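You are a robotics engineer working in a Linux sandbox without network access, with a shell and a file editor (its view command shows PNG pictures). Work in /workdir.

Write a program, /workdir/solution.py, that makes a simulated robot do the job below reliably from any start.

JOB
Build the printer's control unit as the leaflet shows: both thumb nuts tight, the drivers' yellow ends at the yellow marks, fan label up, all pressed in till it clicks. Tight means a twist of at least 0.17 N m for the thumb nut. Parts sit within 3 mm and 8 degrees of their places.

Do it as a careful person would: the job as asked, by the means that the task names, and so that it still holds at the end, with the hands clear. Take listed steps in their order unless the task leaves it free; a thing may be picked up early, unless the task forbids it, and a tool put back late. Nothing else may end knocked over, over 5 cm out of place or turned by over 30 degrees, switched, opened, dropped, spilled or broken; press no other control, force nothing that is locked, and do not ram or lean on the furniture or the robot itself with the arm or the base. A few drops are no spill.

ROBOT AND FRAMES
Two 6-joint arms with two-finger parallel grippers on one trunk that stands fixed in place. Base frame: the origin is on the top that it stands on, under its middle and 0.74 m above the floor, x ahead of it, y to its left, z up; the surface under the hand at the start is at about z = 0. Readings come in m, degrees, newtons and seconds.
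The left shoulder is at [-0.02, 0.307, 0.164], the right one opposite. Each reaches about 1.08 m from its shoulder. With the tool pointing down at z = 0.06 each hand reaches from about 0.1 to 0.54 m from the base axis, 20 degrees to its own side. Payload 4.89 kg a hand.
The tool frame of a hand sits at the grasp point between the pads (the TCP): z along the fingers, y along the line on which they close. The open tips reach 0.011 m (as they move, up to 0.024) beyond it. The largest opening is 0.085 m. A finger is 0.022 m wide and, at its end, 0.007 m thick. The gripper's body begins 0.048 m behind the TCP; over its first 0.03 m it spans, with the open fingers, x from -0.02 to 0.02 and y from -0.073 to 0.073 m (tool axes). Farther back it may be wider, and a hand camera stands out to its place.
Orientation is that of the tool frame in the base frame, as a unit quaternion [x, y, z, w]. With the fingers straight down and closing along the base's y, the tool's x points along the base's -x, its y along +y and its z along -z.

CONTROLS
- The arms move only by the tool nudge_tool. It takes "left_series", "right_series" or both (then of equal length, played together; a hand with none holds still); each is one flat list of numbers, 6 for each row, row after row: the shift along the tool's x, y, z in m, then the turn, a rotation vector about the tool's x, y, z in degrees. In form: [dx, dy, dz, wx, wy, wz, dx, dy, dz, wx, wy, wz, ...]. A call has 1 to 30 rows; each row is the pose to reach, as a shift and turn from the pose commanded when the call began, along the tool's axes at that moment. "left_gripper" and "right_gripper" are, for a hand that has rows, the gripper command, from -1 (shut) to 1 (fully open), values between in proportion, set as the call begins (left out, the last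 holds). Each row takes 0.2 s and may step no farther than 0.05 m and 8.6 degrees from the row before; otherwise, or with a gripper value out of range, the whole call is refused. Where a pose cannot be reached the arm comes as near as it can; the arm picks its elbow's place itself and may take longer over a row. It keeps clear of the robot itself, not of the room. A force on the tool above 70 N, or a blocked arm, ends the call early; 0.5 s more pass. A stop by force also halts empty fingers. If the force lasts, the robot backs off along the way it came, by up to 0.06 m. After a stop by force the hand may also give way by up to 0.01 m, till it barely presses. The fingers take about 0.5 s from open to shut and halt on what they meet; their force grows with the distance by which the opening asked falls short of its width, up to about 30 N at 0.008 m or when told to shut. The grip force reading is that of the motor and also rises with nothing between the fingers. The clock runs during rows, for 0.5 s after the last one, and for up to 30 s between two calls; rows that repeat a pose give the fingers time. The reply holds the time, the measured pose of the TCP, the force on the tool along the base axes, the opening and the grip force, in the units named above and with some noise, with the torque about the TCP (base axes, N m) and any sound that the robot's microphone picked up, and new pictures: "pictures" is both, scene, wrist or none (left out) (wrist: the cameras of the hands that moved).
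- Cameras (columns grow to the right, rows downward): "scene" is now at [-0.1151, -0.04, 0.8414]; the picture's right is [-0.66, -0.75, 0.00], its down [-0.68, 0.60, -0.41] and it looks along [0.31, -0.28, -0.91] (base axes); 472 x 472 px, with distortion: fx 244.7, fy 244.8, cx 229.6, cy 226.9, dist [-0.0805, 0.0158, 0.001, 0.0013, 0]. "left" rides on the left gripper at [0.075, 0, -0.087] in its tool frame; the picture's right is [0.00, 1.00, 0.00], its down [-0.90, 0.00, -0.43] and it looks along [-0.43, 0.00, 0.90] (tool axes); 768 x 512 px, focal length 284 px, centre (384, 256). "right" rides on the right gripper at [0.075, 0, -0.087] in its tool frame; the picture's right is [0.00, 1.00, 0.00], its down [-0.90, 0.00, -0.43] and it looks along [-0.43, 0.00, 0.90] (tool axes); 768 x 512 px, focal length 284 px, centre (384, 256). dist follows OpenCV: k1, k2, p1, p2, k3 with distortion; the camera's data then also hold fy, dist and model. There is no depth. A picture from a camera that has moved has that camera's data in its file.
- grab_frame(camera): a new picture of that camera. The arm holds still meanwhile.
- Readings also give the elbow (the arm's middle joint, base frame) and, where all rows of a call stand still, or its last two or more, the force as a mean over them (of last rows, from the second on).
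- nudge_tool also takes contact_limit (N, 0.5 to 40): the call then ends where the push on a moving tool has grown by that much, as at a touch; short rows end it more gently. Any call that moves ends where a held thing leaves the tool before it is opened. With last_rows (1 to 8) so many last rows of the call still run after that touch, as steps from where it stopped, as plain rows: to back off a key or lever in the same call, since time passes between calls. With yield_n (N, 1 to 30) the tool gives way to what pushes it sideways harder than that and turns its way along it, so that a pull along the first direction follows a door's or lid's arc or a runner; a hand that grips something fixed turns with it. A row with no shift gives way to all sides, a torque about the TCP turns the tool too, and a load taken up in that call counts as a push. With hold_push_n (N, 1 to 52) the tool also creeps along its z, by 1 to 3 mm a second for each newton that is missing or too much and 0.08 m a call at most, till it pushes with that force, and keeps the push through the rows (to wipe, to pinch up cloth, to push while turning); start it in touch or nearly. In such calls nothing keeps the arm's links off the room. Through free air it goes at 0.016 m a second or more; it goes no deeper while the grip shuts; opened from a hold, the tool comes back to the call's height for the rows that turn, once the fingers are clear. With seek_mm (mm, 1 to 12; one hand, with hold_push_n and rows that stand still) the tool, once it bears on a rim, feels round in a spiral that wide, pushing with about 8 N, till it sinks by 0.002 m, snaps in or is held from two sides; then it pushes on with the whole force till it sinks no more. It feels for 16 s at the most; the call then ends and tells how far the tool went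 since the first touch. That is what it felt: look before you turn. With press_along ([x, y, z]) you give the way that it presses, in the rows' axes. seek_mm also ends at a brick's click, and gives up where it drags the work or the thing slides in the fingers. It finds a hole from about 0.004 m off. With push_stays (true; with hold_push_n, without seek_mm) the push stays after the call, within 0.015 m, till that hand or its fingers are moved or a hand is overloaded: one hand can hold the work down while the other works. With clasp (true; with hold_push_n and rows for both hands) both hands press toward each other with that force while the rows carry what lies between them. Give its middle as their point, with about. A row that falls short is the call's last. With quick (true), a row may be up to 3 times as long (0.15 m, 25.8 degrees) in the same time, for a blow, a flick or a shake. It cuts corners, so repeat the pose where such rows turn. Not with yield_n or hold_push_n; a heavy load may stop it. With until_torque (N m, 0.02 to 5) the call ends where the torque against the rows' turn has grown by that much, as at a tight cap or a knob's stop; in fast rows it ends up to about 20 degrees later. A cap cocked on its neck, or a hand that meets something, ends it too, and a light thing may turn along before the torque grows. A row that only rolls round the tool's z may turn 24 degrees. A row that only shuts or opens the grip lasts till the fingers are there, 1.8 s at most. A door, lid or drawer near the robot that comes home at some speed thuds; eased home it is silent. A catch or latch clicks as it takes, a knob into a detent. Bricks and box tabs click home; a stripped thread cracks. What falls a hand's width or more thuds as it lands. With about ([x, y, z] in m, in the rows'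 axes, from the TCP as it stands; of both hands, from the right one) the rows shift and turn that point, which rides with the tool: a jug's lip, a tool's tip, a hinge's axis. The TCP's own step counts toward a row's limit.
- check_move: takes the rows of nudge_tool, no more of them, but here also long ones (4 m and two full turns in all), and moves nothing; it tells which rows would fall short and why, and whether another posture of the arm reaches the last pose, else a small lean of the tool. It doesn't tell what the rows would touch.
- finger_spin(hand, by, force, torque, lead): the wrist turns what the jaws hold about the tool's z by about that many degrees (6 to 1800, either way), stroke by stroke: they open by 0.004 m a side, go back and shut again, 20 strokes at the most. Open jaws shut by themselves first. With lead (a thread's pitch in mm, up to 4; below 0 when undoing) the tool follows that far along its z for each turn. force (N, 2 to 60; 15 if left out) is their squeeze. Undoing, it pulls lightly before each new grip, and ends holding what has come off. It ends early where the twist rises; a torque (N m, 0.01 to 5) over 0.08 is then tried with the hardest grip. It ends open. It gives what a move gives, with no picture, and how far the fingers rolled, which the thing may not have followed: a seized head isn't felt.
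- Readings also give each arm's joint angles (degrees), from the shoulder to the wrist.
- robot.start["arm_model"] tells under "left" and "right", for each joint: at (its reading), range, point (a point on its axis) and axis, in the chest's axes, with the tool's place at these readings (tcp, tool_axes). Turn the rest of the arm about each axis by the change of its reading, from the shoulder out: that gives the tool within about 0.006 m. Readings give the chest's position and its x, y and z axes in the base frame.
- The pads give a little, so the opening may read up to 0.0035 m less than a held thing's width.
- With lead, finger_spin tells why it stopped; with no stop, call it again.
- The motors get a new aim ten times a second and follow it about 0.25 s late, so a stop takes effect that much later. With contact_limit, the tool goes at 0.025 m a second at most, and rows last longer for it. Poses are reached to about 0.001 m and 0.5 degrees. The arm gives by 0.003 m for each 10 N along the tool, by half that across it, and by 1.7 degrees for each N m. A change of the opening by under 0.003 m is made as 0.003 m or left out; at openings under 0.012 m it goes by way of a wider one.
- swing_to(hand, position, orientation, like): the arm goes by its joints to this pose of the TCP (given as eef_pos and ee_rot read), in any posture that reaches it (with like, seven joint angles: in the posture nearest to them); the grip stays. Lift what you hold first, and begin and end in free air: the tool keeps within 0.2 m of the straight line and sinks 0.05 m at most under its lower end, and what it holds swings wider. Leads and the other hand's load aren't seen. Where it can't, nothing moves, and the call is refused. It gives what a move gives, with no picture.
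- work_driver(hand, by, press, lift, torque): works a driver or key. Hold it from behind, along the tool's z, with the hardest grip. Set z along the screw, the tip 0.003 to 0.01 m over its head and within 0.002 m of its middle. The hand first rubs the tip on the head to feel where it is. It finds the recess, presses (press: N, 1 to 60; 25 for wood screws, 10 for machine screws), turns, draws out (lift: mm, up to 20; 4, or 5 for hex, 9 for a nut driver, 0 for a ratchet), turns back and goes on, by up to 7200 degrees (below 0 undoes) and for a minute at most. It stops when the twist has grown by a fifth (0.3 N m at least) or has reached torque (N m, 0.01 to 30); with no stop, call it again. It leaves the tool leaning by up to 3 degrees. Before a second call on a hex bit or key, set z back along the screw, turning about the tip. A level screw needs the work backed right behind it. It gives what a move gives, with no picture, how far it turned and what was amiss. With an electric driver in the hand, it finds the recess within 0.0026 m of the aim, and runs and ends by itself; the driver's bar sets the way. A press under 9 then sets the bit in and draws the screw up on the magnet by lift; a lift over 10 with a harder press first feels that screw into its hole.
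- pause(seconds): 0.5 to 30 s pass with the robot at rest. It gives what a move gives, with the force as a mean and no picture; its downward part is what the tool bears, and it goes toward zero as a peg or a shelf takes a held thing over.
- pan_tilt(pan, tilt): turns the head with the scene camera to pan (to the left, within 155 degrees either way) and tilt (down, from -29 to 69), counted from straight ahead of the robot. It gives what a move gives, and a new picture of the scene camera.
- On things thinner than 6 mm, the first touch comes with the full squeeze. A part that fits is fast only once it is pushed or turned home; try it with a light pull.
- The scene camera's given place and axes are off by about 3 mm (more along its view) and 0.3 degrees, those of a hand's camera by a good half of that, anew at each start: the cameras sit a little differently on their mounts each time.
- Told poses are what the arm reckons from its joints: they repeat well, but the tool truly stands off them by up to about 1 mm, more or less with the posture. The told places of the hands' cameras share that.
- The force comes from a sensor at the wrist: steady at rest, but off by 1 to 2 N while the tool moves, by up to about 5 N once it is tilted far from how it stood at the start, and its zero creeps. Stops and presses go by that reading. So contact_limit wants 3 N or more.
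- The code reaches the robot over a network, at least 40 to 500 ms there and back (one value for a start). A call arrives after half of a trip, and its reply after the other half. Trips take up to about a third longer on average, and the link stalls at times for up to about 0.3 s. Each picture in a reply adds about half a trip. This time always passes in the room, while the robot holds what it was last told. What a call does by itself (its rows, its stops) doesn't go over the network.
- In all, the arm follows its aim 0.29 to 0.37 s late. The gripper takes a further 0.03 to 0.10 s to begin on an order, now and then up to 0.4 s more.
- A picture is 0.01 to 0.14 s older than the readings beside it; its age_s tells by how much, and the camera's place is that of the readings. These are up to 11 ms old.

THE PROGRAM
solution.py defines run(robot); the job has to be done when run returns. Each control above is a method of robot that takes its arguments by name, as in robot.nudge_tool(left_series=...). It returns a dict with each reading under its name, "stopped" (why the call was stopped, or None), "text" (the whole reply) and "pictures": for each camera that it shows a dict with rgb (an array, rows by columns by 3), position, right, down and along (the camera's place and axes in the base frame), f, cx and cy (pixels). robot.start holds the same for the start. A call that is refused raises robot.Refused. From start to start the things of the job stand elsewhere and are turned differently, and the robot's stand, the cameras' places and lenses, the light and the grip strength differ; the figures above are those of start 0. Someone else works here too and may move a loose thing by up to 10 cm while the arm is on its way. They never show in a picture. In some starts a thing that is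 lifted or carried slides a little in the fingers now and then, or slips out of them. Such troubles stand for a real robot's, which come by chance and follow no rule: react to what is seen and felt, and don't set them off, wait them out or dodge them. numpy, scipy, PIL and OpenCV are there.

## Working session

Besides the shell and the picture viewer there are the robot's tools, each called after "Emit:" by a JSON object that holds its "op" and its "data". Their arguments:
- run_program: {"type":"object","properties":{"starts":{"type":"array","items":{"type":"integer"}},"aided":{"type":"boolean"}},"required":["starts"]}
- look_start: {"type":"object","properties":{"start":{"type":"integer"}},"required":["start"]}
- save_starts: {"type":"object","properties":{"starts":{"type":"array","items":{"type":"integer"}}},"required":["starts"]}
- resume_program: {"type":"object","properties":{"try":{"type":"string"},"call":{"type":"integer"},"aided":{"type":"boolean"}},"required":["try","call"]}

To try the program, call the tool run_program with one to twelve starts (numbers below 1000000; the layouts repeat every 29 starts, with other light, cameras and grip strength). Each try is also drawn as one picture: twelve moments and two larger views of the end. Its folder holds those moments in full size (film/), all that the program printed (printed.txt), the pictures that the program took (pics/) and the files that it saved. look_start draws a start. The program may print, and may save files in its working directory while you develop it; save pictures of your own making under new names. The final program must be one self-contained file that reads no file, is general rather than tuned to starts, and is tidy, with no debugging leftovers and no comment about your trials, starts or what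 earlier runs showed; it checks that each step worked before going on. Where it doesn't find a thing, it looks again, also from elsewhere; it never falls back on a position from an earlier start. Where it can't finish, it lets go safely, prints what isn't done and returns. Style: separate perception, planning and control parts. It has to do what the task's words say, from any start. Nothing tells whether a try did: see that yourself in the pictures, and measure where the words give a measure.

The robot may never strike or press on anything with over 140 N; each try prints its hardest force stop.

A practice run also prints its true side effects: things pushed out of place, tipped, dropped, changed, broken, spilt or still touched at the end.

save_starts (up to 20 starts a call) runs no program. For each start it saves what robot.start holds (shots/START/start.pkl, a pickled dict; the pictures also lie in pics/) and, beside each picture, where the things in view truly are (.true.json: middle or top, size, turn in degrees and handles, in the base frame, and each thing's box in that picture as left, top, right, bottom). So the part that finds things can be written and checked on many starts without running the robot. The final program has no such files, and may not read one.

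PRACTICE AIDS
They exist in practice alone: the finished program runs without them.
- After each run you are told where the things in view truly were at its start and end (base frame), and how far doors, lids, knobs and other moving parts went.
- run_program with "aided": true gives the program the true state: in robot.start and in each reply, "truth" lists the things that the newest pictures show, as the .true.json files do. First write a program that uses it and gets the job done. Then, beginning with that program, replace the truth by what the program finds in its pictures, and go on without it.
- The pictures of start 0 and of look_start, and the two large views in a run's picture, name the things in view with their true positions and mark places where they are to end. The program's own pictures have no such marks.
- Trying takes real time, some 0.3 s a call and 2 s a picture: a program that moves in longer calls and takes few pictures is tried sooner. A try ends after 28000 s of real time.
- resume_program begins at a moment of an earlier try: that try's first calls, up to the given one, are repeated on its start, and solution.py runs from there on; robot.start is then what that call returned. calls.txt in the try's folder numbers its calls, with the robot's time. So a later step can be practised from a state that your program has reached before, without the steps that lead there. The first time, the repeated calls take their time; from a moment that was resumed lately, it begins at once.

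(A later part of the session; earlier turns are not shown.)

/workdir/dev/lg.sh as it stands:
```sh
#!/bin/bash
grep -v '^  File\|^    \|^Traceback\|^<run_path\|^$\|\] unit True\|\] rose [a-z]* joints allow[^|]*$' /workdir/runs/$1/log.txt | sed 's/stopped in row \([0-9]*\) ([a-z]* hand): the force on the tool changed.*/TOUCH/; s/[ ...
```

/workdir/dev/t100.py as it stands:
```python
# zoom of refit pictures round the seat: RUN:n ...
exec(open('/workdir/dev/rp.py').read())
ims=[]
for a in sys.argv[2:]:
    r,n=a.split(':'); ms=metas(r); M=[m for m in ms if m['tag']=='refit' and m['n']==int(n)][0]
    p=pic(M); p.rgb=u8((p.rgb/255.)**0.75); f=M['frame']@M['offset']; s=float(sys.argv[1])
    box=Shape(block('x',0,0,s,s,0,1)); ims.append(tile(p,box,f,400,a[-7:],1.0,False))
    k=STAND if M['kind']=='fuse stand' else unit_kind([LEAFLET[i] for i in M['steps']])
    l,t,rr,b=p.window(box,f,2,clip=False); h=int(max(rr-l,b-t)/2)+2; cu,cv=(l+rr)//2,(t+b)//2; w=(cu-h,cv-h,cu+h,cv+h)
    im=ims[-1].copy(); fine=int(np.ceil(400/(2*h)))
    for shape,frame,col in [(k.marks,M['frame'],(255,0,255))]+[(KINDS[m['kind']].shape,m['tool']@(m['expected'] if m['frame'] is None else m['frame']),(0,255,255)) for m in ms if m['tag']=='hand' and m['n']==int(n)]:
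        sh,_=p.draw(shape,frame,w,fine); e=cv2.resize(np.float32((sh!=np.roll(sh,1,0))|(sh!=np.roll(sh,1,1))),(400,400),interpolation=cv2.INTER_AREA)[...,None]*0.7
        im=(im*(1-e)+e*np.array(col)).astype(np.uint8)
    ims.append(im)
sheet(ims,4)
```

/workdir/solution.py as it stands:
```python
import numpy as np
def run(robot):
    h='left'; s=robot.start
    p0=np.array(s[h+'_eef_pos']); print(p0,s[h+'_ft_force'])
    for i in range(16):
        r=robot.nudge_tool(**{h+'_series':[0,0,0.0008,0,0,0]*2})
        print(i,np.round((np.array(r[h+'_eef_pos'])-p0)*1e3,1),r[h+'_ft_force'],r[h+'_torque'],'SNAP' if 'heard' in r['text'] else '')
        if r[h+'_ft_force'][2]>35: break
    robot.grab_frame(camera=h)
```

```bash
cd /workdir; cp dev/keep_solution.py solution.py; for s in 150 148; do dev/lg.sh 019_start$s 165 | awk '/===== red fuse/,/===== fan bridge/' | grep -v "survey\|refit chassis" | head -36; echo; done; grep -h "refit fuse" runs/019_*/log.txt | cut -c1-90 | sed 's/  */ /g'
```

```text
[432 1047s] ===== red fuse wall 1132 cpu 72 mem 167
[433 1049s] examine red fu L0.91 A0.73 B0.98 OK [0.1585 -0.0788 0.0025] [1. 0. 0.] [0. 0.1 -1.1] [-1.1 0. -0.] [('blade fuse', [0.5, 0.8, 0.5], 90)]
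[433 1049s] plan red fuse left final lean 41 49 w 18.8 area 22 [0.3542 0.1117] 0.1s
[435 1061s] see red fu L0.92 A0.57 B0.98 OK [0.1591 -0.0784 0.0025] [1. 0. 0.] [0. 0.1 0.7] [-0.7 0. -0.] [('blade fuse', [-0.1, 0.4, 0.5], 90)]
[439 1070s] picked 0.0187
[441 1076s] inhand red fuse 0.72 [6.6 -0.2 5.5] [0. -0. -0.]
[441 1076s] refit fuse stand True 0.82 [-1.1 1.2 -0.1] [0. 0. 0.] z 0.0 0.1s
[442 1080s] inhand red fuse 0.84 [5.4 -0. 4.2] [-0. 0. -0.]
[442 1080s] refit fuse stand False 0.16 [0. 0. 0.] [0. 0. 0.] z 0.0 0.4s
[442 1080s] TROUBLE the fuse stand is not where it was ['carry_out', 'move_on', 'insert']
[444 1086s] inhand red fuse 0.76 [-0.8 0. 0.] [-0. -0. -0.]
[446 1092s] let_go red fuse foot z 0.6 F [-1.1 0.5 -2.1]
[463 1149s] examine red fu L0.84 A0.71 B1.00 OK [0.1202 -0.057 0.0025] [1. 0. 0.] [0. 0.4 -1.1] [1. 0. 0.] [('blade fuse', [-0.2, -0.0, 0.5], 90)]
[463 1149s] plan red fuse left final lean 41 49 w 18.8 area 22 [0.3539 0.1131] 0.1s
[466 1162s] see red fu L0.90 A0.54 B1.00 OK [0.1205 -0.0568 0.0025] [1. 0. 0.] [0. 0.1 0.3] [-0.5 -0. -0.] [('blade fuse', [-0.5, -0.2, 0.5], 90)]
[470 1170s] picked 0.0187
[472 1176s] inhand red fuse 0.74 [6.7 -0.3 5.7] [0. 0.6 -0.]
[472 1176s] refit fuse stand True 0.74 [0.3 2.6 3.4] [0. 0. 0.3] z 0.0 0.1s
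[473 1180s] inhand red fuse 0.79 [3.3 0.1 2.6] [0. -0. 0.]
[473 1180s] refit fuse stand False 0.33 [0. 0. 0.] [0. 0. 0.] z 0.0 0.3s
[473 1180s] TROUBLE the fuse stand is not where it was ['carry_out', 'move_on', 'insert']
[473 1180s] result False
[475 1187s] inhand red fuse 0.75 [-0.7 0. 0.1] [-0. 0. -0.]
[477 1192s] let_go red fuse foot z 0.4 F [-1.6 0.5 -2.]
[482 1201s] ===== blue fuse wall 1248 cpu 84 mem 169
[483 1204s] examine blue f L0.72 A0.83 B1.00 OK [0.3294 0.2461 0.0025] [1. 0. 0.] [0. -2. -1.8] [-0.3 0. -0.] [('blade fuse', [0.6, 0.9, 0.5], 90)]
[483 1204s] plan blue fuse left final lean 48 42 w 18.8 area 25 [0.3513 0.1135] 0.1s
[484 1208s] see blue f L0.96 A0.55 B1.00 OK [0.3297 0.2464 0.0025] [1. 0. 0.] [0. 0.4 0.4] [0.1 -0. 0.] [('blade fuse', [0.3, 0.6, 0.5], 90)]
[488 1216s] picked 0.0187
[490 1222s] inhand blue fuse 0.79 [6.1 0.3 4.8] [-0. -0. -0.]
[490 1222s] refit fuse stand True 0.59 [0.3 -0.8 0.] [0. 0. -0.8] z 0.0 0.3s
[491 1226s] inhand blue fuse 0.78 [-0.2 0.3 0.1] [0. 0. 0.]
[491 1226s] refit fuse stand False 0.14 [0. 0. 0.] [0. 0. 0.] z 0.0 0.3s
[491 1226s] TROUBLE the fuse stand is not where it was ['carry_out', 'move_on', 'insert']
[493 1233s] inhand blue fuse 0.84 [-0.2 -0.2 -0.] [0. -0. 0.]
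[495 1238s] let_go blue fuse foot z 0.3 F [-0.9 0.7 -2.4]

[260 733s] ===== red fuse wall 676 cpu 93 mem 169
[261 736s] examine red fu L0.89 A0.75 B1.00 OK [0.3528 0.1445 0.0025] [1. 0. 0.] [0. -0.9 -1.2] [-0.3 0. -0.] [('blade fuse', [-0.8, -0.5, 0.5], 90)]
[261 736s] plan red fuse right final lean 41 49 w 18.8 area 22 [0.4032 0.0618] 0.4s
[264 753s] see red fu L0.92 A0.62 B1.00 OK [0.3531 0.1438 0.0025] [1. 0. 0.] [0. -0.4 -0.6] [-0.2 0. -0.] [('blade fuse', [-1.1, 0.2, 0.5], 90)]
[268 762s] picked 0.0187
[269 766s] inhand red fuse NONE 0.27 [0. 0. 0.] [0. 0. 0.]
[269 766s] refit fuse stand True 0.77 [0.9 0.6 -1.8] [0. 0. 0.8] z 0.0 0.1s
[270 769s] inhand red fuse 0.73 [6.2 -0.2 5.5] [-0. 0. -0.]
[270 769s] refit fuse stand True 0.48 [0.2 -0.9 -0.] [0. 0. -1.3] z -0.0 0.2s
[274 777s] walled False 1.1
[303 839s] feel red fuse False rim 1.1 probes 29 moved [0. 0.5 1.8] F [-1.8 -0.6 0.]
[303 839s] feed red fuse False short 0.0 calls 32 [0.1 0.3 2.9] [-0.2 0.1 -0.1] tool [2.1 0.3 -0.]
[304 839s] inhand red fuse 0.75 [-0.2 -0. 0.1] [-0. 0. -0.]
[304 839s] refit fuse stand True 0.57 [-0.5 1.7 0.] [0. 0. 1.1] z 0.0 0.1s
[308 848s] walled False 1.2
[337 910s] feel red fuse False rim 0.9 probes 29 moved [0.4 -0.8 1.7] F [-2.1 -0.7 -0.6]
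[337 910s] feed red fuse False short 0.0 calls 32 [-0.5 -1. 2.6] [0.3 0.1 0.1] tool [2.3 -1. -0.]
[337 910s] TROUBLE the red fuse does not go in ['carry_out', 'move_on', 'insert']
[337 910s] TROUBLE no way for the right arm ['free_hands', 'put_aside', 'set_down', 'carry', 'travel', 'cross']
[337 910s] result False
[337 910s] TROUBLE no way for the right arm ['free_hands', 'put_aside', 'set_down', 'carry', 'travel', 'cross']
[337 910s] ===== blue fuse wall 827 cpu 99 mem 169
[339 917s] examine blue f L0.85 A0.85 B1.00 OK [0.4554 -0.2454 0.0025] [1. 0. 0.] [0. 0.5 -1.7] [-2.1 -0. -0.] [('blade fuse', [-0.4, 0.4, 0.5], 90)]
[339 917s] plan blue fuse left table lean 0 0 w 18.8 area 51 [0.4762 -0.2632] 0.4s
[341 929s] see blue f L0.61 A0.71 B1.00 OK [0.4552 -0.2449 0.0025] [1. 0. 0.] [0. 0. -0.5] [-0.4 -0. -0.] [('blade fuse', [-0.2, -0.1, 0.5], 90)]
[345 937s] picked 0.0187
[346 940s] inhand blue fuse 0.46 [-0.3 0.3 -0.] [-0. 0. -0.]
[348 946s] let_go blue fuse foot z -0.2 F [-0.1 -0.5 0.4]
[350 949s] plan blue fuse right final lean 48 42 w 18.8 area 25 [0.4047 0.0612] 0.3s
[353 962s] see blue f L0.65 A0.73 B1.00 OK [0.472 -0.2723 0.0025] [1. -0. 0.] [0. -0.9 0.4] [-0.1 0. -0.] [('blade fuse', [-1.0, -0.7, 0.5], 90)]
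[357 971s] picked 0.0187
[358 976s] inhand blue fuse NONE 0.18 [0. 0. 0.] [0. 0. 0.]
[358 976s] refit fuse stand True 0.65 [-0.2 3. -0.] [0. 0. 1.7] z 0.0 0.1s
[359 979s] inhand blue fuse 0.71 [4.8 -0. 4.6] [0. -0. 0.]
[359 979s] refit fuse stand True 0.39 [0.1 -0.2 0.] [0. 0. -0.] z 0.0 0.2s
[361 985s] feed blue fuse True short 0.0 calls 1 [-0.5 -0.1 -0.6] [-0.1 0.1 0.1] tool [-0.1 -0.1 0.]

[491 1179s] refit fuse stand True 0.77 [ 1. -1.5 4.1] [ 0. 0. -0.] z 0.0 0.1s
[492 1182s] refit fuse stand False 0.08 [0. 0. 0.] [0. 0. 0.] z 0.0 0.5s
[522 1271s] refit fuse stand True 0.73 [-0.1 -1.2 2.2] [ 0. 0. -0.] z -0.0 0.1s
[523 1274s] refit fuse stand False 0.13 [0. 0. 0.] [0. 0. 0.] z -0.0 0.4s
[575 1423s] refit fuse stand True 0.7 [-0.7 -0. 2.4] [0. 0. 0.2] z 0.0 0.1s
[576 1426s] refit fuse stand True 0.34 [3.2 2.6 0. ] [ 0. 0. -1.7] z 0.0 0.2s
[615 1497s] refit fuse stand True 0.35 [ 0.1 -1.3 -0. ] [0. 0. 2.4] z 0.0 0.3s
[423 1023s] refit fuse stand True 0.74 [0.3 0.3 1.2] [ 0. 0. -0.4] z 0.0 0.1s
[424 1026s] refit fuse stand False 0.18 [0. 0. 0.] [0. 0. 0.] z 0.0 0.3s
[452 1117s] refit fuse stand True 0.73 [0.5 0.3 1.3] [0. 0. 0.4] z 0.0 0.1s
[453 1120s] refit fuse stand False 0.25 [0. 0. 0.] [0. 0. 0.] z 0.0 0.3s
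[481 1190s] refit fuse stand True 0.72 [0.3 0.5 0. ] [ 0. 0. -0.2] z 0.0 0.2s
[482 1194s] refit fuse stand False 0.2 [0. 0. 0.] [0. 0. 0.] z 0.0 0.3s
[510 1283s] refit fuse stand True 0.77 [1. 0.6 0.4] [ 0. 0. -0.8] z 0.0 0.1s
[511 1286s] refit fuse stand True 0.49 [-0.1 0. -0. ] [0. 0. 0.8] z 0.0 0.3s
[545 1354s] refit fuse stand False 0.01 [0. 0. 0.] [0. 0. 0.] z 0.0 0.4s
[269 766s] refit fuse stand True 0.77 [ 0.9 0.6 -1.8] [0. 0. 0.8] z 0.0 0.1s
[270 769s] refit fuse stand True 0.48 [ 0.2 -0.9 -0. ] [ 0. 0. -1.3] z -0.0 0.2s
[304 839s] refit fuse stand True 0.57 [-0.5 1.7 0. ] [0. 0. 1.1] z 0.0 0.1s
[358 976s] refit fuse stand True 0.65 [-0.2 3. -0. ] [0. 0. 1.7] z 0.0 0.1s
[359 979s] refit fuse stand True 0.39 [ 0.1 -0.2 0. ] [ 0. 0. -0.] z 0.0 0.2s
[441 1076s] refit fuse stand True 0.82 [-1.1 1.2 -0.1] [0. 0. 0.] z 0.0 0.1s
[442 1080s] refit fuse stand False 0.16 [0. 0. 0.] [0. 0. 0.] z 0.0 0.4s
[472 1176s] refit fuse stand True 0.74 [0.3 2.6 3.4] [0. 0. 0.3] z 0.0 0.1s
[473 1180s] refit fuse stand False 0.33 [0. 0. 0.] [0. 0. 0.] z 0.0 0.3s
[490 1222s] refit fuse stand True 0.59 [ 0.3 -0.8 0. ] [ 0. 0. -0.8] z 0.0 0.3s
[491 1226s] refit fuse stand False 0.14 [0. 0. 0.] [0. 0. 0.] z 0.0 0.3s
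[521 1323s] refit fuse stand True 0.75 [-0.6 1.1 -0.6] [0. 0. 0.] z 0.0 0.1s
[522 1326s] refit fuse stand True 0.24 [-0.5 6.1 0. ] [0. 0. 1.1] z 0.0 0.4s
[372 910s] refit fuse stand True 0.71 [1.5 0. 1.1] [0. 0. 0.5] z 0.0 0.1s
[373 914s] refit fuse stand False 0.15 [0. 0. 0.] [0. 0. 0.] z 0.0 0.3s
[402 1000s] refit fuse stand True 0.7 [2.5 0.2 1.4] [0. 0. 0.5] z 0.0 0.1s
[403 1004s] refit fuse stand True 0.28 [7.3 0.8 0. ] [0. 0. 0.4] z 0.0 0.2s
[430 1057s] refit fuse stand False 0.35 [0. 0. 0.] [0. 0. 0.] z 0.0 0.3s
[458 1143s] refit fuse stand True 0.61 [1.3 0.3 0.8] [ 0. 0. -0.2] z 0.0 0.1s
[459 1146s] refit fuse stand False 0.14 [0. 0. 0.] [0. 0. 0.] z 0.0 0.3s
[478 1060s] refit fuse stand True 0.72 [ 0.2 -0. 0.6] [ 0. 0. -0.2] z 0.0 0.1s
[479 1063s] refit fuse stand False 0.16 [0. 0. 0.] [0. 0. 0.] z 0.0 0.3s
[509 1152s] refit fuse stand True 0.86 [-0.1 1.3 1.1] [ 0. 0. -0.4] z 0.0 0.1s
[510 1156s] refit fuse stand True 0.56 [-0.1 -0.3 0. ] [ 0. 0. -0.1] z 0.0 0.3s
[540 1221s] refit fuse stand True 0.6 [ 0.6 0.5 -0. ] [ 0. 0. -0.5] z 0.0 0.1s
[541 1224s] refit fuse stand False 0.1 [0. 0. 0.] [0. 0. 0.] z 0.0 0.3s
[573 1322s] refit fuse stand True 0.79 [ 1. 0. -0.8] [0. 0. 0.1] z 0.0 0.1s
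[574 1324s] refit fuse stand True 0.59 [ 0.3 -0.1 0. ] [ 0. 0. -0.] z 0.0 0.1s
[608 1386s] refit fuse stand True 0.43 [-1.3 -4. -0. ] [ 0. 0. -2.6] z 0.0 0.3s
```

```bash
cd /workdir; python dev/t100.py 60 019_start150:441 019_start150:442 019_start148:269 019_start148:270 019_start148:304 019_start148:359
```

```text
(no output)
```

View /workdir/v/a.png

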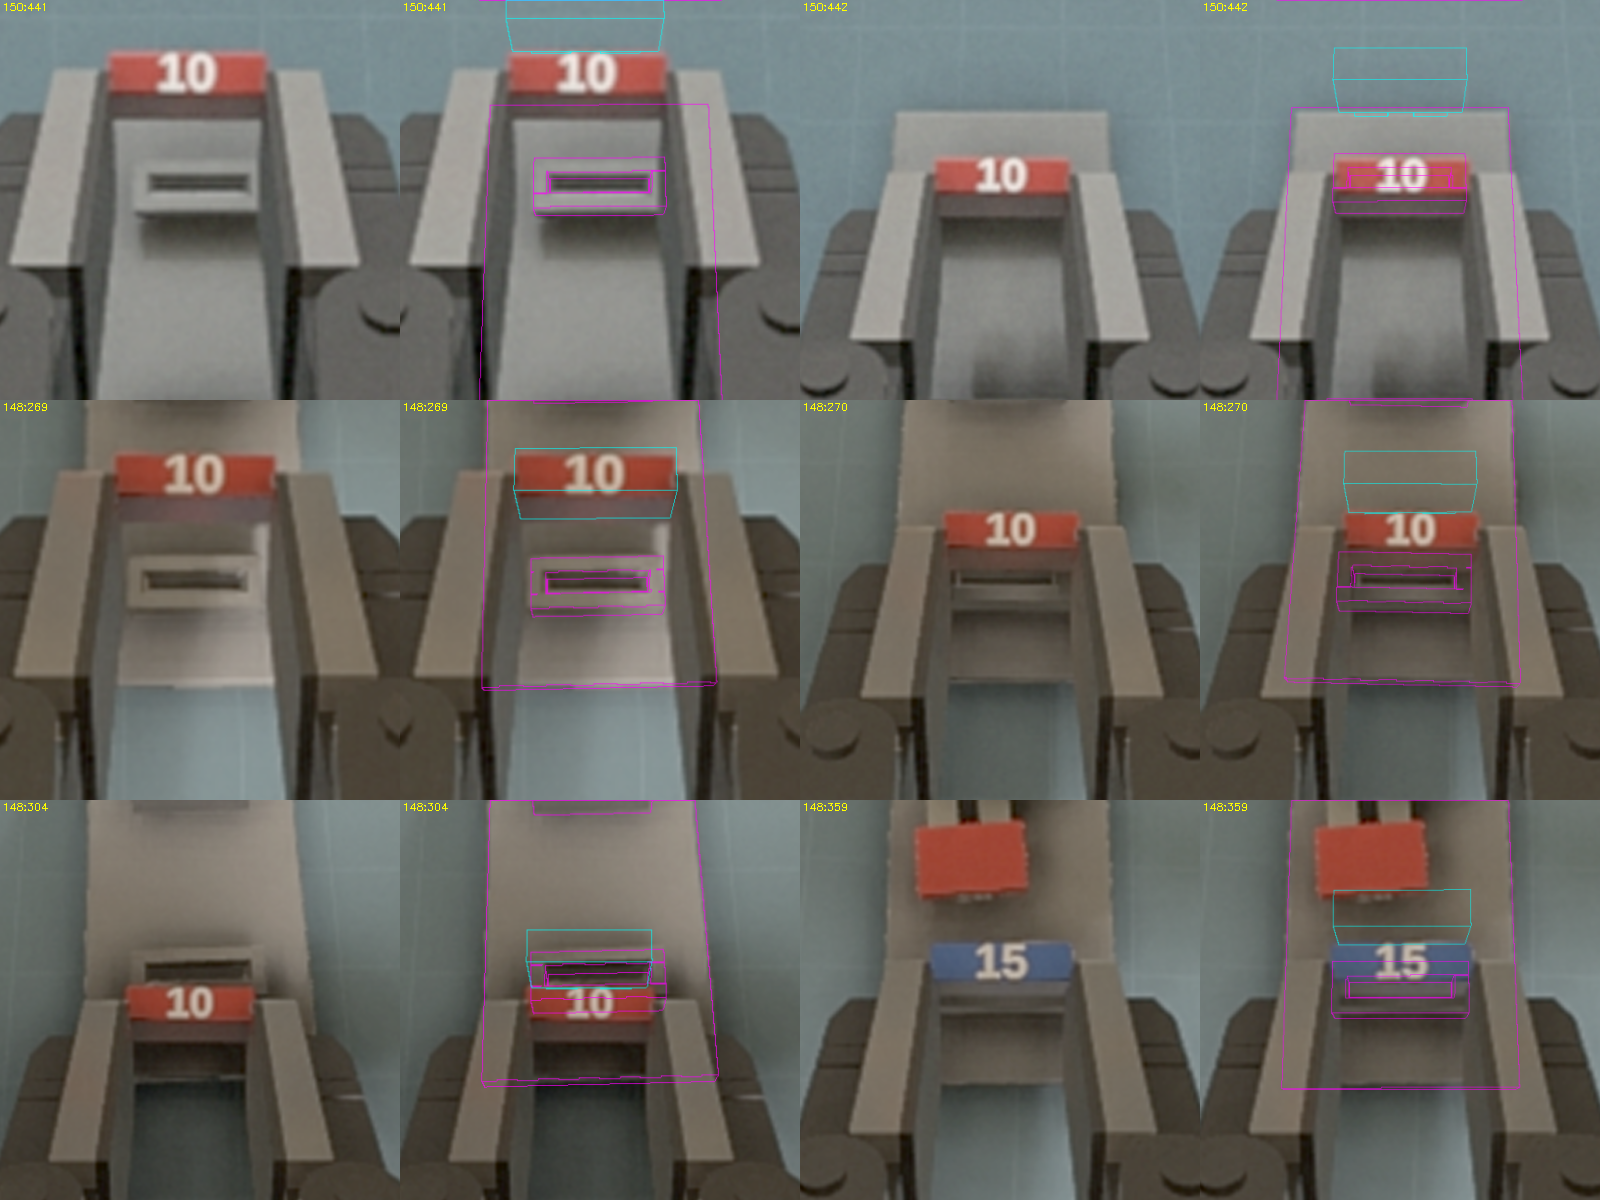

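```bash
cd /workdir; cat src/34_colour.py
```

```text
# =============================================================================
# Perception: colours, and searching for parts by them
# =============================================================================

class Colour(namedtuple('Colour', 'red blue light saturation hue shading')):
    """Two opponent chromas, the log of the lightness, and three spreads."""

    def density(self, tones):
        axis = unit((self.red, self.blue)).tolist()
        red, blue, light = tones[..., 0] - self.red, tones[..., 1] - self.blue, tones[..., 2] - self.light
        squares = (((red * axis[0] + blue * axis[1]) / self.saturation) ** 2
                   + ((blue * axis[0] - red * axis[1]) / self.hue) ** 2 + (light / self.shading) ** 2)
        return np.exp(-np.minimum(squares, 80) / 2) / ((2 * np.pi) ** 1.5 * self.saturation * self.hue * self.shading)


MAT = Colour(-0.25, 0.11, -0.95, 0.025, 0.02, 0.2)
TABLE_COLOURS = (MAT, Colour(-0.22, 0.08, -1.3, 0.03, 0.025, 0.25), Colour(-0.17, 0.04, -1.65, 0.04, 0.03, 0.35),
                 Colour(0.25, -0.155, -0.52, 0.05, 0.02, 0.1), Colour(0.35, -0.22, -0.82, 0.04, 0.02, 0.17),
                 Colour(0.39, -0.245, -1.3, 0.045, 0.02, 0.3), Colour(0.28, -0.105, -1.12, 0.055, 0.016, 0.25))
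MATERIAL_COLOURS = {
    'black': Colour(0.01, -0.01, -2.2, 0.12, 0.1, 0.65), 'white': Colour(0.01, -0.01, -0.45, 0.06, 0.045, 0.35),
    'steel': Colour(0.01, -0.01, -0.95, 0.07, 0.05, 0.5), 'brass': Colour(0.39, -0.37, -1.25, 0.24, 0.05, 0.45),
    'yellow': Colour(0.53, -0.6, -0.9, 0.25, 0.05, 0.35), 'copper': Colour(0.29, -0.25, -1.25, 0.25, 0.13, 0.5),
    'orange': Colour(0.9, -0.29, -1.25, 0.3, 0.06, 0.4), 'red': Colour(1.3, -0.07, -1.35, 0.3, 0.05, 0.35),
    'green': Colour(-0.35, -0.43, -1.4, 0.15, 0.06, 0.55), 'pcb': Colour(-0.37, -0.42, -1.8, 0.24, 0.1, 0.45),
    'blue': Colour(-0.66, 0.57, -1.25, 0.18, 0.05, 0.4), 'navy': Colour(-0.6, 0.52, -1.15, 0.25, 0.07, 0.6),
    'purple': Colour(-0.07, 0.41, -1.15, 0.15, 0.08, 0.45)}
ANY_COLOUR = 0.1


def tones_of(rgb):
    red, green, blue = np.moveaxis(rgb * np.float32((1, 1, 1.07)) / 255, -1, 0)
    light = (red + green + blue) / 3 + 0.03
    return np.stack([0.87 * (red - (green + blue) / 2) / light, 0.75 * (blue - green) / light, np.log(light)], -1)


def table_density(tones):
    return sum(colour.density(tones) for colour in TABLE_COLOURS) / len(TABLE_COLOURS)


class WhiteBalance:
    """The colour cast of a camera, taken from the picture that has shown most of the mat."""

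    def __init__(self):
        self.cast, self.support = np.zeros(3, np.float32), 50

    def learn(self, picture):
        offsets = (tones_of(picture.rgb[::6, ::6])[picture.usable[::6, ::6]] - MAT[:3]) * (1, 1, 0)
        cast = np.zeros(3)
        for radius in (0.11, 0.08, 0.05, 0.04, 0.03):
            near = np.linalg.norm(offsets - cast, axis=1) < radius
            cast = offsets[near].sum(0) / max(near.sum(), 1)
        if near.sum() > self.support:
            self.cast, self.support = np.float32(cast), near.sum()


class Colouring:
    """What the colours of a picture's pixels say they show. `colours` are indices into a palette."""

    def __init__(self, picture):
        codes = (blur(picture.rgb, 0.5) // 2) @ np.int32((1 << 14, 1 << 7, 1))
        palette, colours = np.unique(np.where(picture.usable, codes, -1), return_inverse=True)
        self.picture, self.colours, self.known = picture, np.int32(colours).reshape(codes.shape), {}
        self.is_real = palette >= 0
        self.tones = tones_of(np.float32(palette[:, None] >> (14, 7, 0) & 127) * 2 + 0.5) - picture.balance.cast
        sample = self.tones[self.colours[picture.usable][::37]]
        exposures = np.linspace(-0.5, 0.5, 11)
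        fits = [np.log(table_density(sample - UP * exposure) + ANY_COLOUR).sum() - 50 * abs(exposure)
                for exposure in exposures]
        self.tones[:, 2] -= exposures[np.argmax(fits)]
        self.table = table_density(self.tones) * self.is_real
        self.anything = (0.2 * self.table + ANY_COLOUR
                         + sum(colour.density(self.tones) for colour in MATERIAL_COLOURS.values()) / 16)

    def evidence(self, material):
        """The log odds of each colour for a material against all else; for the table they are at most 0."""
        if material not in self.known:
            if material in MATERIAL_COLOURS:
                odds = np.log((MATERIAL_COLOURS[material].density(self.tones) + ANY_COLOUR / 4) / self.anything)
                odds = np.clip(odds, np.where(self.table > 4 * ANY_COLOUR, -2.5, -1.2), 2)
            else:
                odds = np.clip(np.log((self.table + 1e-9) / self.anything), -1.8, 0)
            self.known[material] = np.float32(odds * self.is_real)
        return self.known[material]

    def bare(self):
        """The pixels that surely show bare table."""
        bare = np.uint8(self.table > 4 * ANY_COLOUR)[self.colours]
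        bare = cv2.morphologyEx(cv2.medianBlur(bare, 3), cv2.MORPH_OPEN, disc(3))
        return cv2.erode(cv2.dilate(bare, disc(2)), disc(3)) > 0

    def scores(self, shape, frame, shifts):
        """The evidence for a shape with bare table round it, in square metres, at each shift."""
        picture, centre = self.picture, apply(frame, shape.centre)
        window = picture.window(shape, frame, 5)
        if min(window[2] - window[0], window[3] - window[1]) < 8:
            return np.zeros(len(shifts))
        shades, _ = picture.draw(shape, frame, window)
        near = cv2.dilate(shades, disc(4)) > 0
        stride = int(np.sqrt(near.sum() / 450)) + 1
        rows, columns = np.nonzero(near[::stride, ::stride])
        shades = shades[rows * stride, columns * stride]
        moves = np.round(picture.project(centre + shifts) - picture.project(centre)).astype(int)
        columns = np.clip(columns[:, None] * stride + window[0] + moves[:, 0], 0, picture.size[0] - 1)
        rows = np.clip(rows[:, None] * stride + window[1] + moves[:, 1], 0, picture.size[1] - 1)
        colours, materials = self.colours.take(rows * picture.size[0] + columns), shape.materials[shades]
        total = sum(self.evidence(material).take(colours[materials == material]).sum(0)
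                    for material in set(shape.materials))
        return total * (stride * apply(inverse(picture.eye), centre)[2] / picture.focal) ** 2

    def match(self, shape, frame):
        """How well a shape's colours agree with the picture, and how much of the table round it
        is bare; both up to 1."""
        picture = self.picture
        rim = int(9 * MM * picture.focal / distance(picture.eye, frame)) + 3
        left, top, right, bottom = window = picture.window(shape, frame, rim)
        if min(right - left, bottom - top) < 8:
            return 0.0, 0.0
        cut = np.s_[top:bottom, left:right]
        shades, usable, colours = picture.draw(shape, frame, window)[0], picture.usable[cut], self.colours[cut]
        values = [self.evidence(material)[colours[(shape.materials == material)[shades] & usable]]
                  for material in set(shape.materials) & set(MATERIAL_COLOURS)]
        weight = sum(np.sqrt(len(value)) for value in values)
        agreement = sum(value.sum() / np.sqrt(max(len(value), 1)) for value in values) / (2 * weight + 10)
        around = (cv2.dilate(shades, disc(rim)) > 0) & (cv2.dilate(shades, disc(2)) == 0) & usable
        shown = min(1.3 * np.sum(usable & (shades > 0)) / (np.sum(shades > 0) + 1), 1)
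        return shown * agreement, shown * np.sum(self.table[colours[around]] > ANY_COLOUR) / (around.sum() + 1)


class Sighting(namedtuple('Sighting', 'kind frame likeness agreement bareness')):
    @property
    def worth(self):
        unusual = self.frame[2, 2] < (0.9 if self.kind.is_squat else -0.5)
        return self.likeness + self.agreement + self.bareness - 0.2 * unusual

    @property
    def is_convincing(self):
        return self.likeness > (0.4 if self.kind.is_large else 0.55) and self.agreement > 0 and self.worth > 1.6


def likely_poses(kind, colourings, place, reach, count):
    """The resting poses near a place (x, y, z) for which the colours speak most."""
    steps = np.linspace(-reach, reach, 2 * int(min(reach / (1.7 * MM), 8)) + 1)
    shifts = np.array([(x, y, 0) for x in steps for y in steps])
    found = []
    for rest in kind.rests:
        period = 2 * np.pi / (len(kind.twins) if rest[2, 2] > 0.99 else 1)
        options = []
        for yaw in np.arange(0, period - 1e-6, (10 if kind.is_large else 20) * DEG):
            frame = flat_pose(*place, yaw) @ rest
            frame[:2, 3] += place[:2] - apply(frame, kind.shape.centre)[:2]
            scores = sum(colouring.scores(kind.shape, frame, shifts) for colouring in colourings)
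            options.append((scores.max(), shifted(frame, shifts[np.argmax(scores)])))
        found += [option for i, option in enumerate(options)
                  if option[0] >= max(options[i - 1][0], options[(i + 1) % len(options)][0])]
    found.sort(key=lambda option: (not (kind.is_squat and option[1][2, 2] > 0.99), -option[0]))
    return [frame for _, frame in found[:count]]


def sight(kind, colourings, guess):
    """Fit a part from a guess, and judge the result by its edges and its colours."""
    pictures = [colouring.picture for colouring in colourings]
    size = max(kind.shape.radius * p.focal / distance(p.eye, guess) for p in pictures)
    twists = ON_SUPPORT if kind.is_large else ON_TABLE
    frame, likeness = fit_pose(kind.marks, pictures, guess, twists, [f for f in (4, 2) if size > 11 * f] + [1])
    return Sighting(kind, frame, likeness, *np.mean([c.match(kind.shape, frame) for c in colourings], 0))


def search(kind, colourings, place, reach, count=4):
    """The best sighting of a part near a place."""
    sightings = [sight(kind, colourings, frame) for frame in likely_poses(kind, colourings, place, reach, count)]
    return max(sightings, key=lambda sighting: sighting.worth)
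```

```bash
cd /workdir; for s in 150 146; do dev/lg.sh 019_start$s 175 | awk '/===== fan bridge/,0' | grep -v "survey" | head -40; echo; done | head -62
```

```text
[534 1353s] ===== fan bridge wall 1361 cpu 98 mem 170
[534 1353s] plan fan bridge right table lean 41 49 w 4.0 area 353 [0.382 -0.39] 1.0s
[538 1366s] see fan br L0.81 A0.87 B0.99 OK [0.3995 -0.3648 0.0256] [1. 0. 0.] [-0.4 -0.1 -0.1] [-0. 0. -0.] [('fan bridge', [0.5, -1.2, 0.4], 90)]
[542 1378s] picked 0.0039
[543 1381s] inhand fan bridge 0.65 [-0.6 -0.3 0.4] [-0. -0. 0.]
[545 1390s] let_go fan bridge foot z -2.1 F [-2. 0.7 4.]
[547 1394s] plan fan bridge left final lean 0 0 w 52.0 area 264 [0.273 -0.044] 0.3s
[550 1405s] see fan br L0.58 A0.87 B0.94 OK [0.3831 -0.3894 0.0302] [0. 0. 1.] [0.6 -1.1 -1.8] [0. 0. -0.3] []
[554 1417s] picked 0.052
[556 1423s] inhand fan bridge 0.45 [-0.2 0.2 -0.2] [-0. -0. 0.]
[556 1423s] refit chassis True 0.73 [-0.4 -0.7 0.] [0. 0. -0.4] z 0.0 0.2s
[557 1429s] inhand fan bridge 0.45 [-0.2 0.2 -0.2] [0. -0. -0.]
[557 1429s] refit chassis True 0.74 [0.1 0.2 0.] [0. 0. 0.1] z 0.0 0.3s
[559 1437s] feed fan bridge True short 0.0 calls 1 [-0.1 0.2 0.6] [-0. 0. -0.1] tool [0.2 -0.1 -0.]
[562 1442s] press [14, 24, 34, 44] calls 2 click True moved [0.1 0.1 -1.4] gap 0.052
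[562 1442s] let_go fan bridge foot z 5.2 F [-0.8 1.2 -0.4]
[567 1454s] bear fan bridge left 0.1 gap 0.0343
[569 1458s] TROUBLE the left arm did not get there (stopped in row 3 (left hand): the held thing left the tool; the commanded pose is now the measured one) ['press', 'line', '
[583 1504s] refit chassis True 0.62 [1.2 -0.2 -0.] [0. 0. 0.3] z 0.0 1.0s
[583 1504s] result True
[583 1504s] ===== fan wall 1495 cpu 118 mem 173
[584 1508s] examine fan L0.83 A0.70 B1.00 OK [0.4277 -0.1486 0.0076] [0. 0. 1.] [-0.5 -0.7 0.] [0. 0. 0.1] [('board fan', [0.3, 0.6, 0.4], 0)]
[584 1508s] plan fan left final lean 0 0 w 50.0 area 271 [0.2727 -0.0438] 0.3s
[586 1519s] see fan L0.89 A0.61 B1.00 OK [0.4283 -0.1484 0.0076] [0. 0. 1.] [0.6 0. 0.] [0. 0. -0.3] []
[590 1529s] picked 0.0499
[591 1532s] inhand fan 0.64 [-0.3 0.1 0.3] [0. -0. 0.]
[591 1532s] refit chassis True 0.67 [-0.2 -0.6 0.] [0. 0. -0.4] z 0.0 0.3s
[592 1535s] inhand fan 0.69 [-0.3 0.1 0.3] [0. -0. -0.]
[592 1535s] refit chassis True 0.67 [-0.2 0.4 0.] [0. 0. 0.1] z 0.0 0.4s
[594 1541s] feed fan True short 0.0 calls 1 [0.3 -0.1 0.7] [0. 0. 0.] tool [-0.1 0.3 -0.]
[597 1546s] press [14, 24, 34, 44] calls 2 click True moved [0.3 0.3 -1.2] gap 0.0499
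[597 1546s] let_go fan foot z 59.5 F [-0.4 0.8 0.2]
[602 1557s] bear fan left -0.2 gap 0.0421
[604 1561s] press [36] calls 1 click False moved [0.1 -0.2 0.] gap 0.0416
[605 1563s] TROUBLE the left arm did not get there (stopped in row 3 (left hand): the held thing left the tool; the commanded pose is now the measured one) ['carry_out', 'line
[619 1608s] refit chassis True 0.74 [1.2 -0. -0.4] [0. 0. 0.3] z -0.0 0.3s
[619 1608s] result True

[553 1372s] ===== fan bridge wall 1318 cpu 110 mem 176
[553 1372s] plan fan bridge right table lean 41 49 w 4.0 area 353 [0.43 -0.354] 0.8s
[555 1382s] see fan br L0.70 A0.85 B0.96 OK [0.5125 -0.3318 0.0262] [1. 0. 0.] [0.5 -0.2 -0.4] [-0.1 -0. -0.] [('fan bridge', [-0.5, 0.8, -0.2], 90)]
[559 1394s] picked 0.004
[560 1398s] inhand fan bridge 0.7 [0.1 0. 0.2] [0. 0. 0.]
[562 1406s] let_go fan bridge foot z -1.2 F [0.9 0.8 -0.3]
[564 1410s] plan fan bridge left final lean 0 0 w 52.0 area 264 [0.2642 -0.1327] 0.3s
[567 1421s] see fan br L0.59 A0.89 B1.00 OK [0.4293 -0.3542 0.0301] [0. 0. 1.] [0.2 -0.7 -1.9] [0. 0. -0.] [('fan bridge', [0.7, 0.2, 1.9], 0)]
[571 1433s] picked 0.052
[573 1438s] inhand fan bridge 0.47 [0. 0. -0.2] [0. -0. 0.]
[573 1438s] refit chassis True 0.7 [-0. 0.3 0.] [0. 0. -0.] z 0.0 0.3s
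[574 1445s] inhand fan bridge 0.44 [0.1 0.1 -0.2] [-0. -0. -0.]
[574 1445s] refit chassis True 0.61 [0.1 -0. -0.] [0. 0. 0.] z 0.0 0.4s
[576 1454s] feed fan bridge True short 0.0 calls 1 [-0.6 0.2 0.8] [0.1 0. 0.2] tool [0.2 -0.6 -0.]
[580 1460s] press [14, 24, 34, 44] calls 3 click True moved [-0.4 0.1 -1.4] gap 0.052
[580 1460s] let_go fan bridge foot z 5.2 F [-4.9 -2.8 0.7]
[585 1472s] bear fan bridge left -0.2 gap 0.034
[587 1476s] TROUBLE the left arm did not get there (stopped in row 3 (left hand): the held thing left the tool; the commanded pose is now the measured one) ['press', 'line', '
[601 1520s] refit chassis True 0.58 [0.1 -0.9 -0.] [0. 0. -0.1] z 0.0 1.3s
[601 1520s] result True
[601 1520s] ===== fan wall 1452 cpu 132 mem 176
[602 1524s] examine fan L0.77 A0.73 B0.99 OK [0.4409 -0.2081 0.0076] [0. 0. 1.] [-0.6 0.2 -0.] [0. 0. -0.3] []
[602 1524s] plan fan left final lean 0 0 w 50.0 area 271 [0.2642 -0.1332] 0.3s
[604 1536s] see fan L0.82 A0.75 B0.99 OK [0.4406 -0.2083 0.0076] [0. 0. 1.] [-0.3 0.1 0.] [0. 0. -0.] []
```

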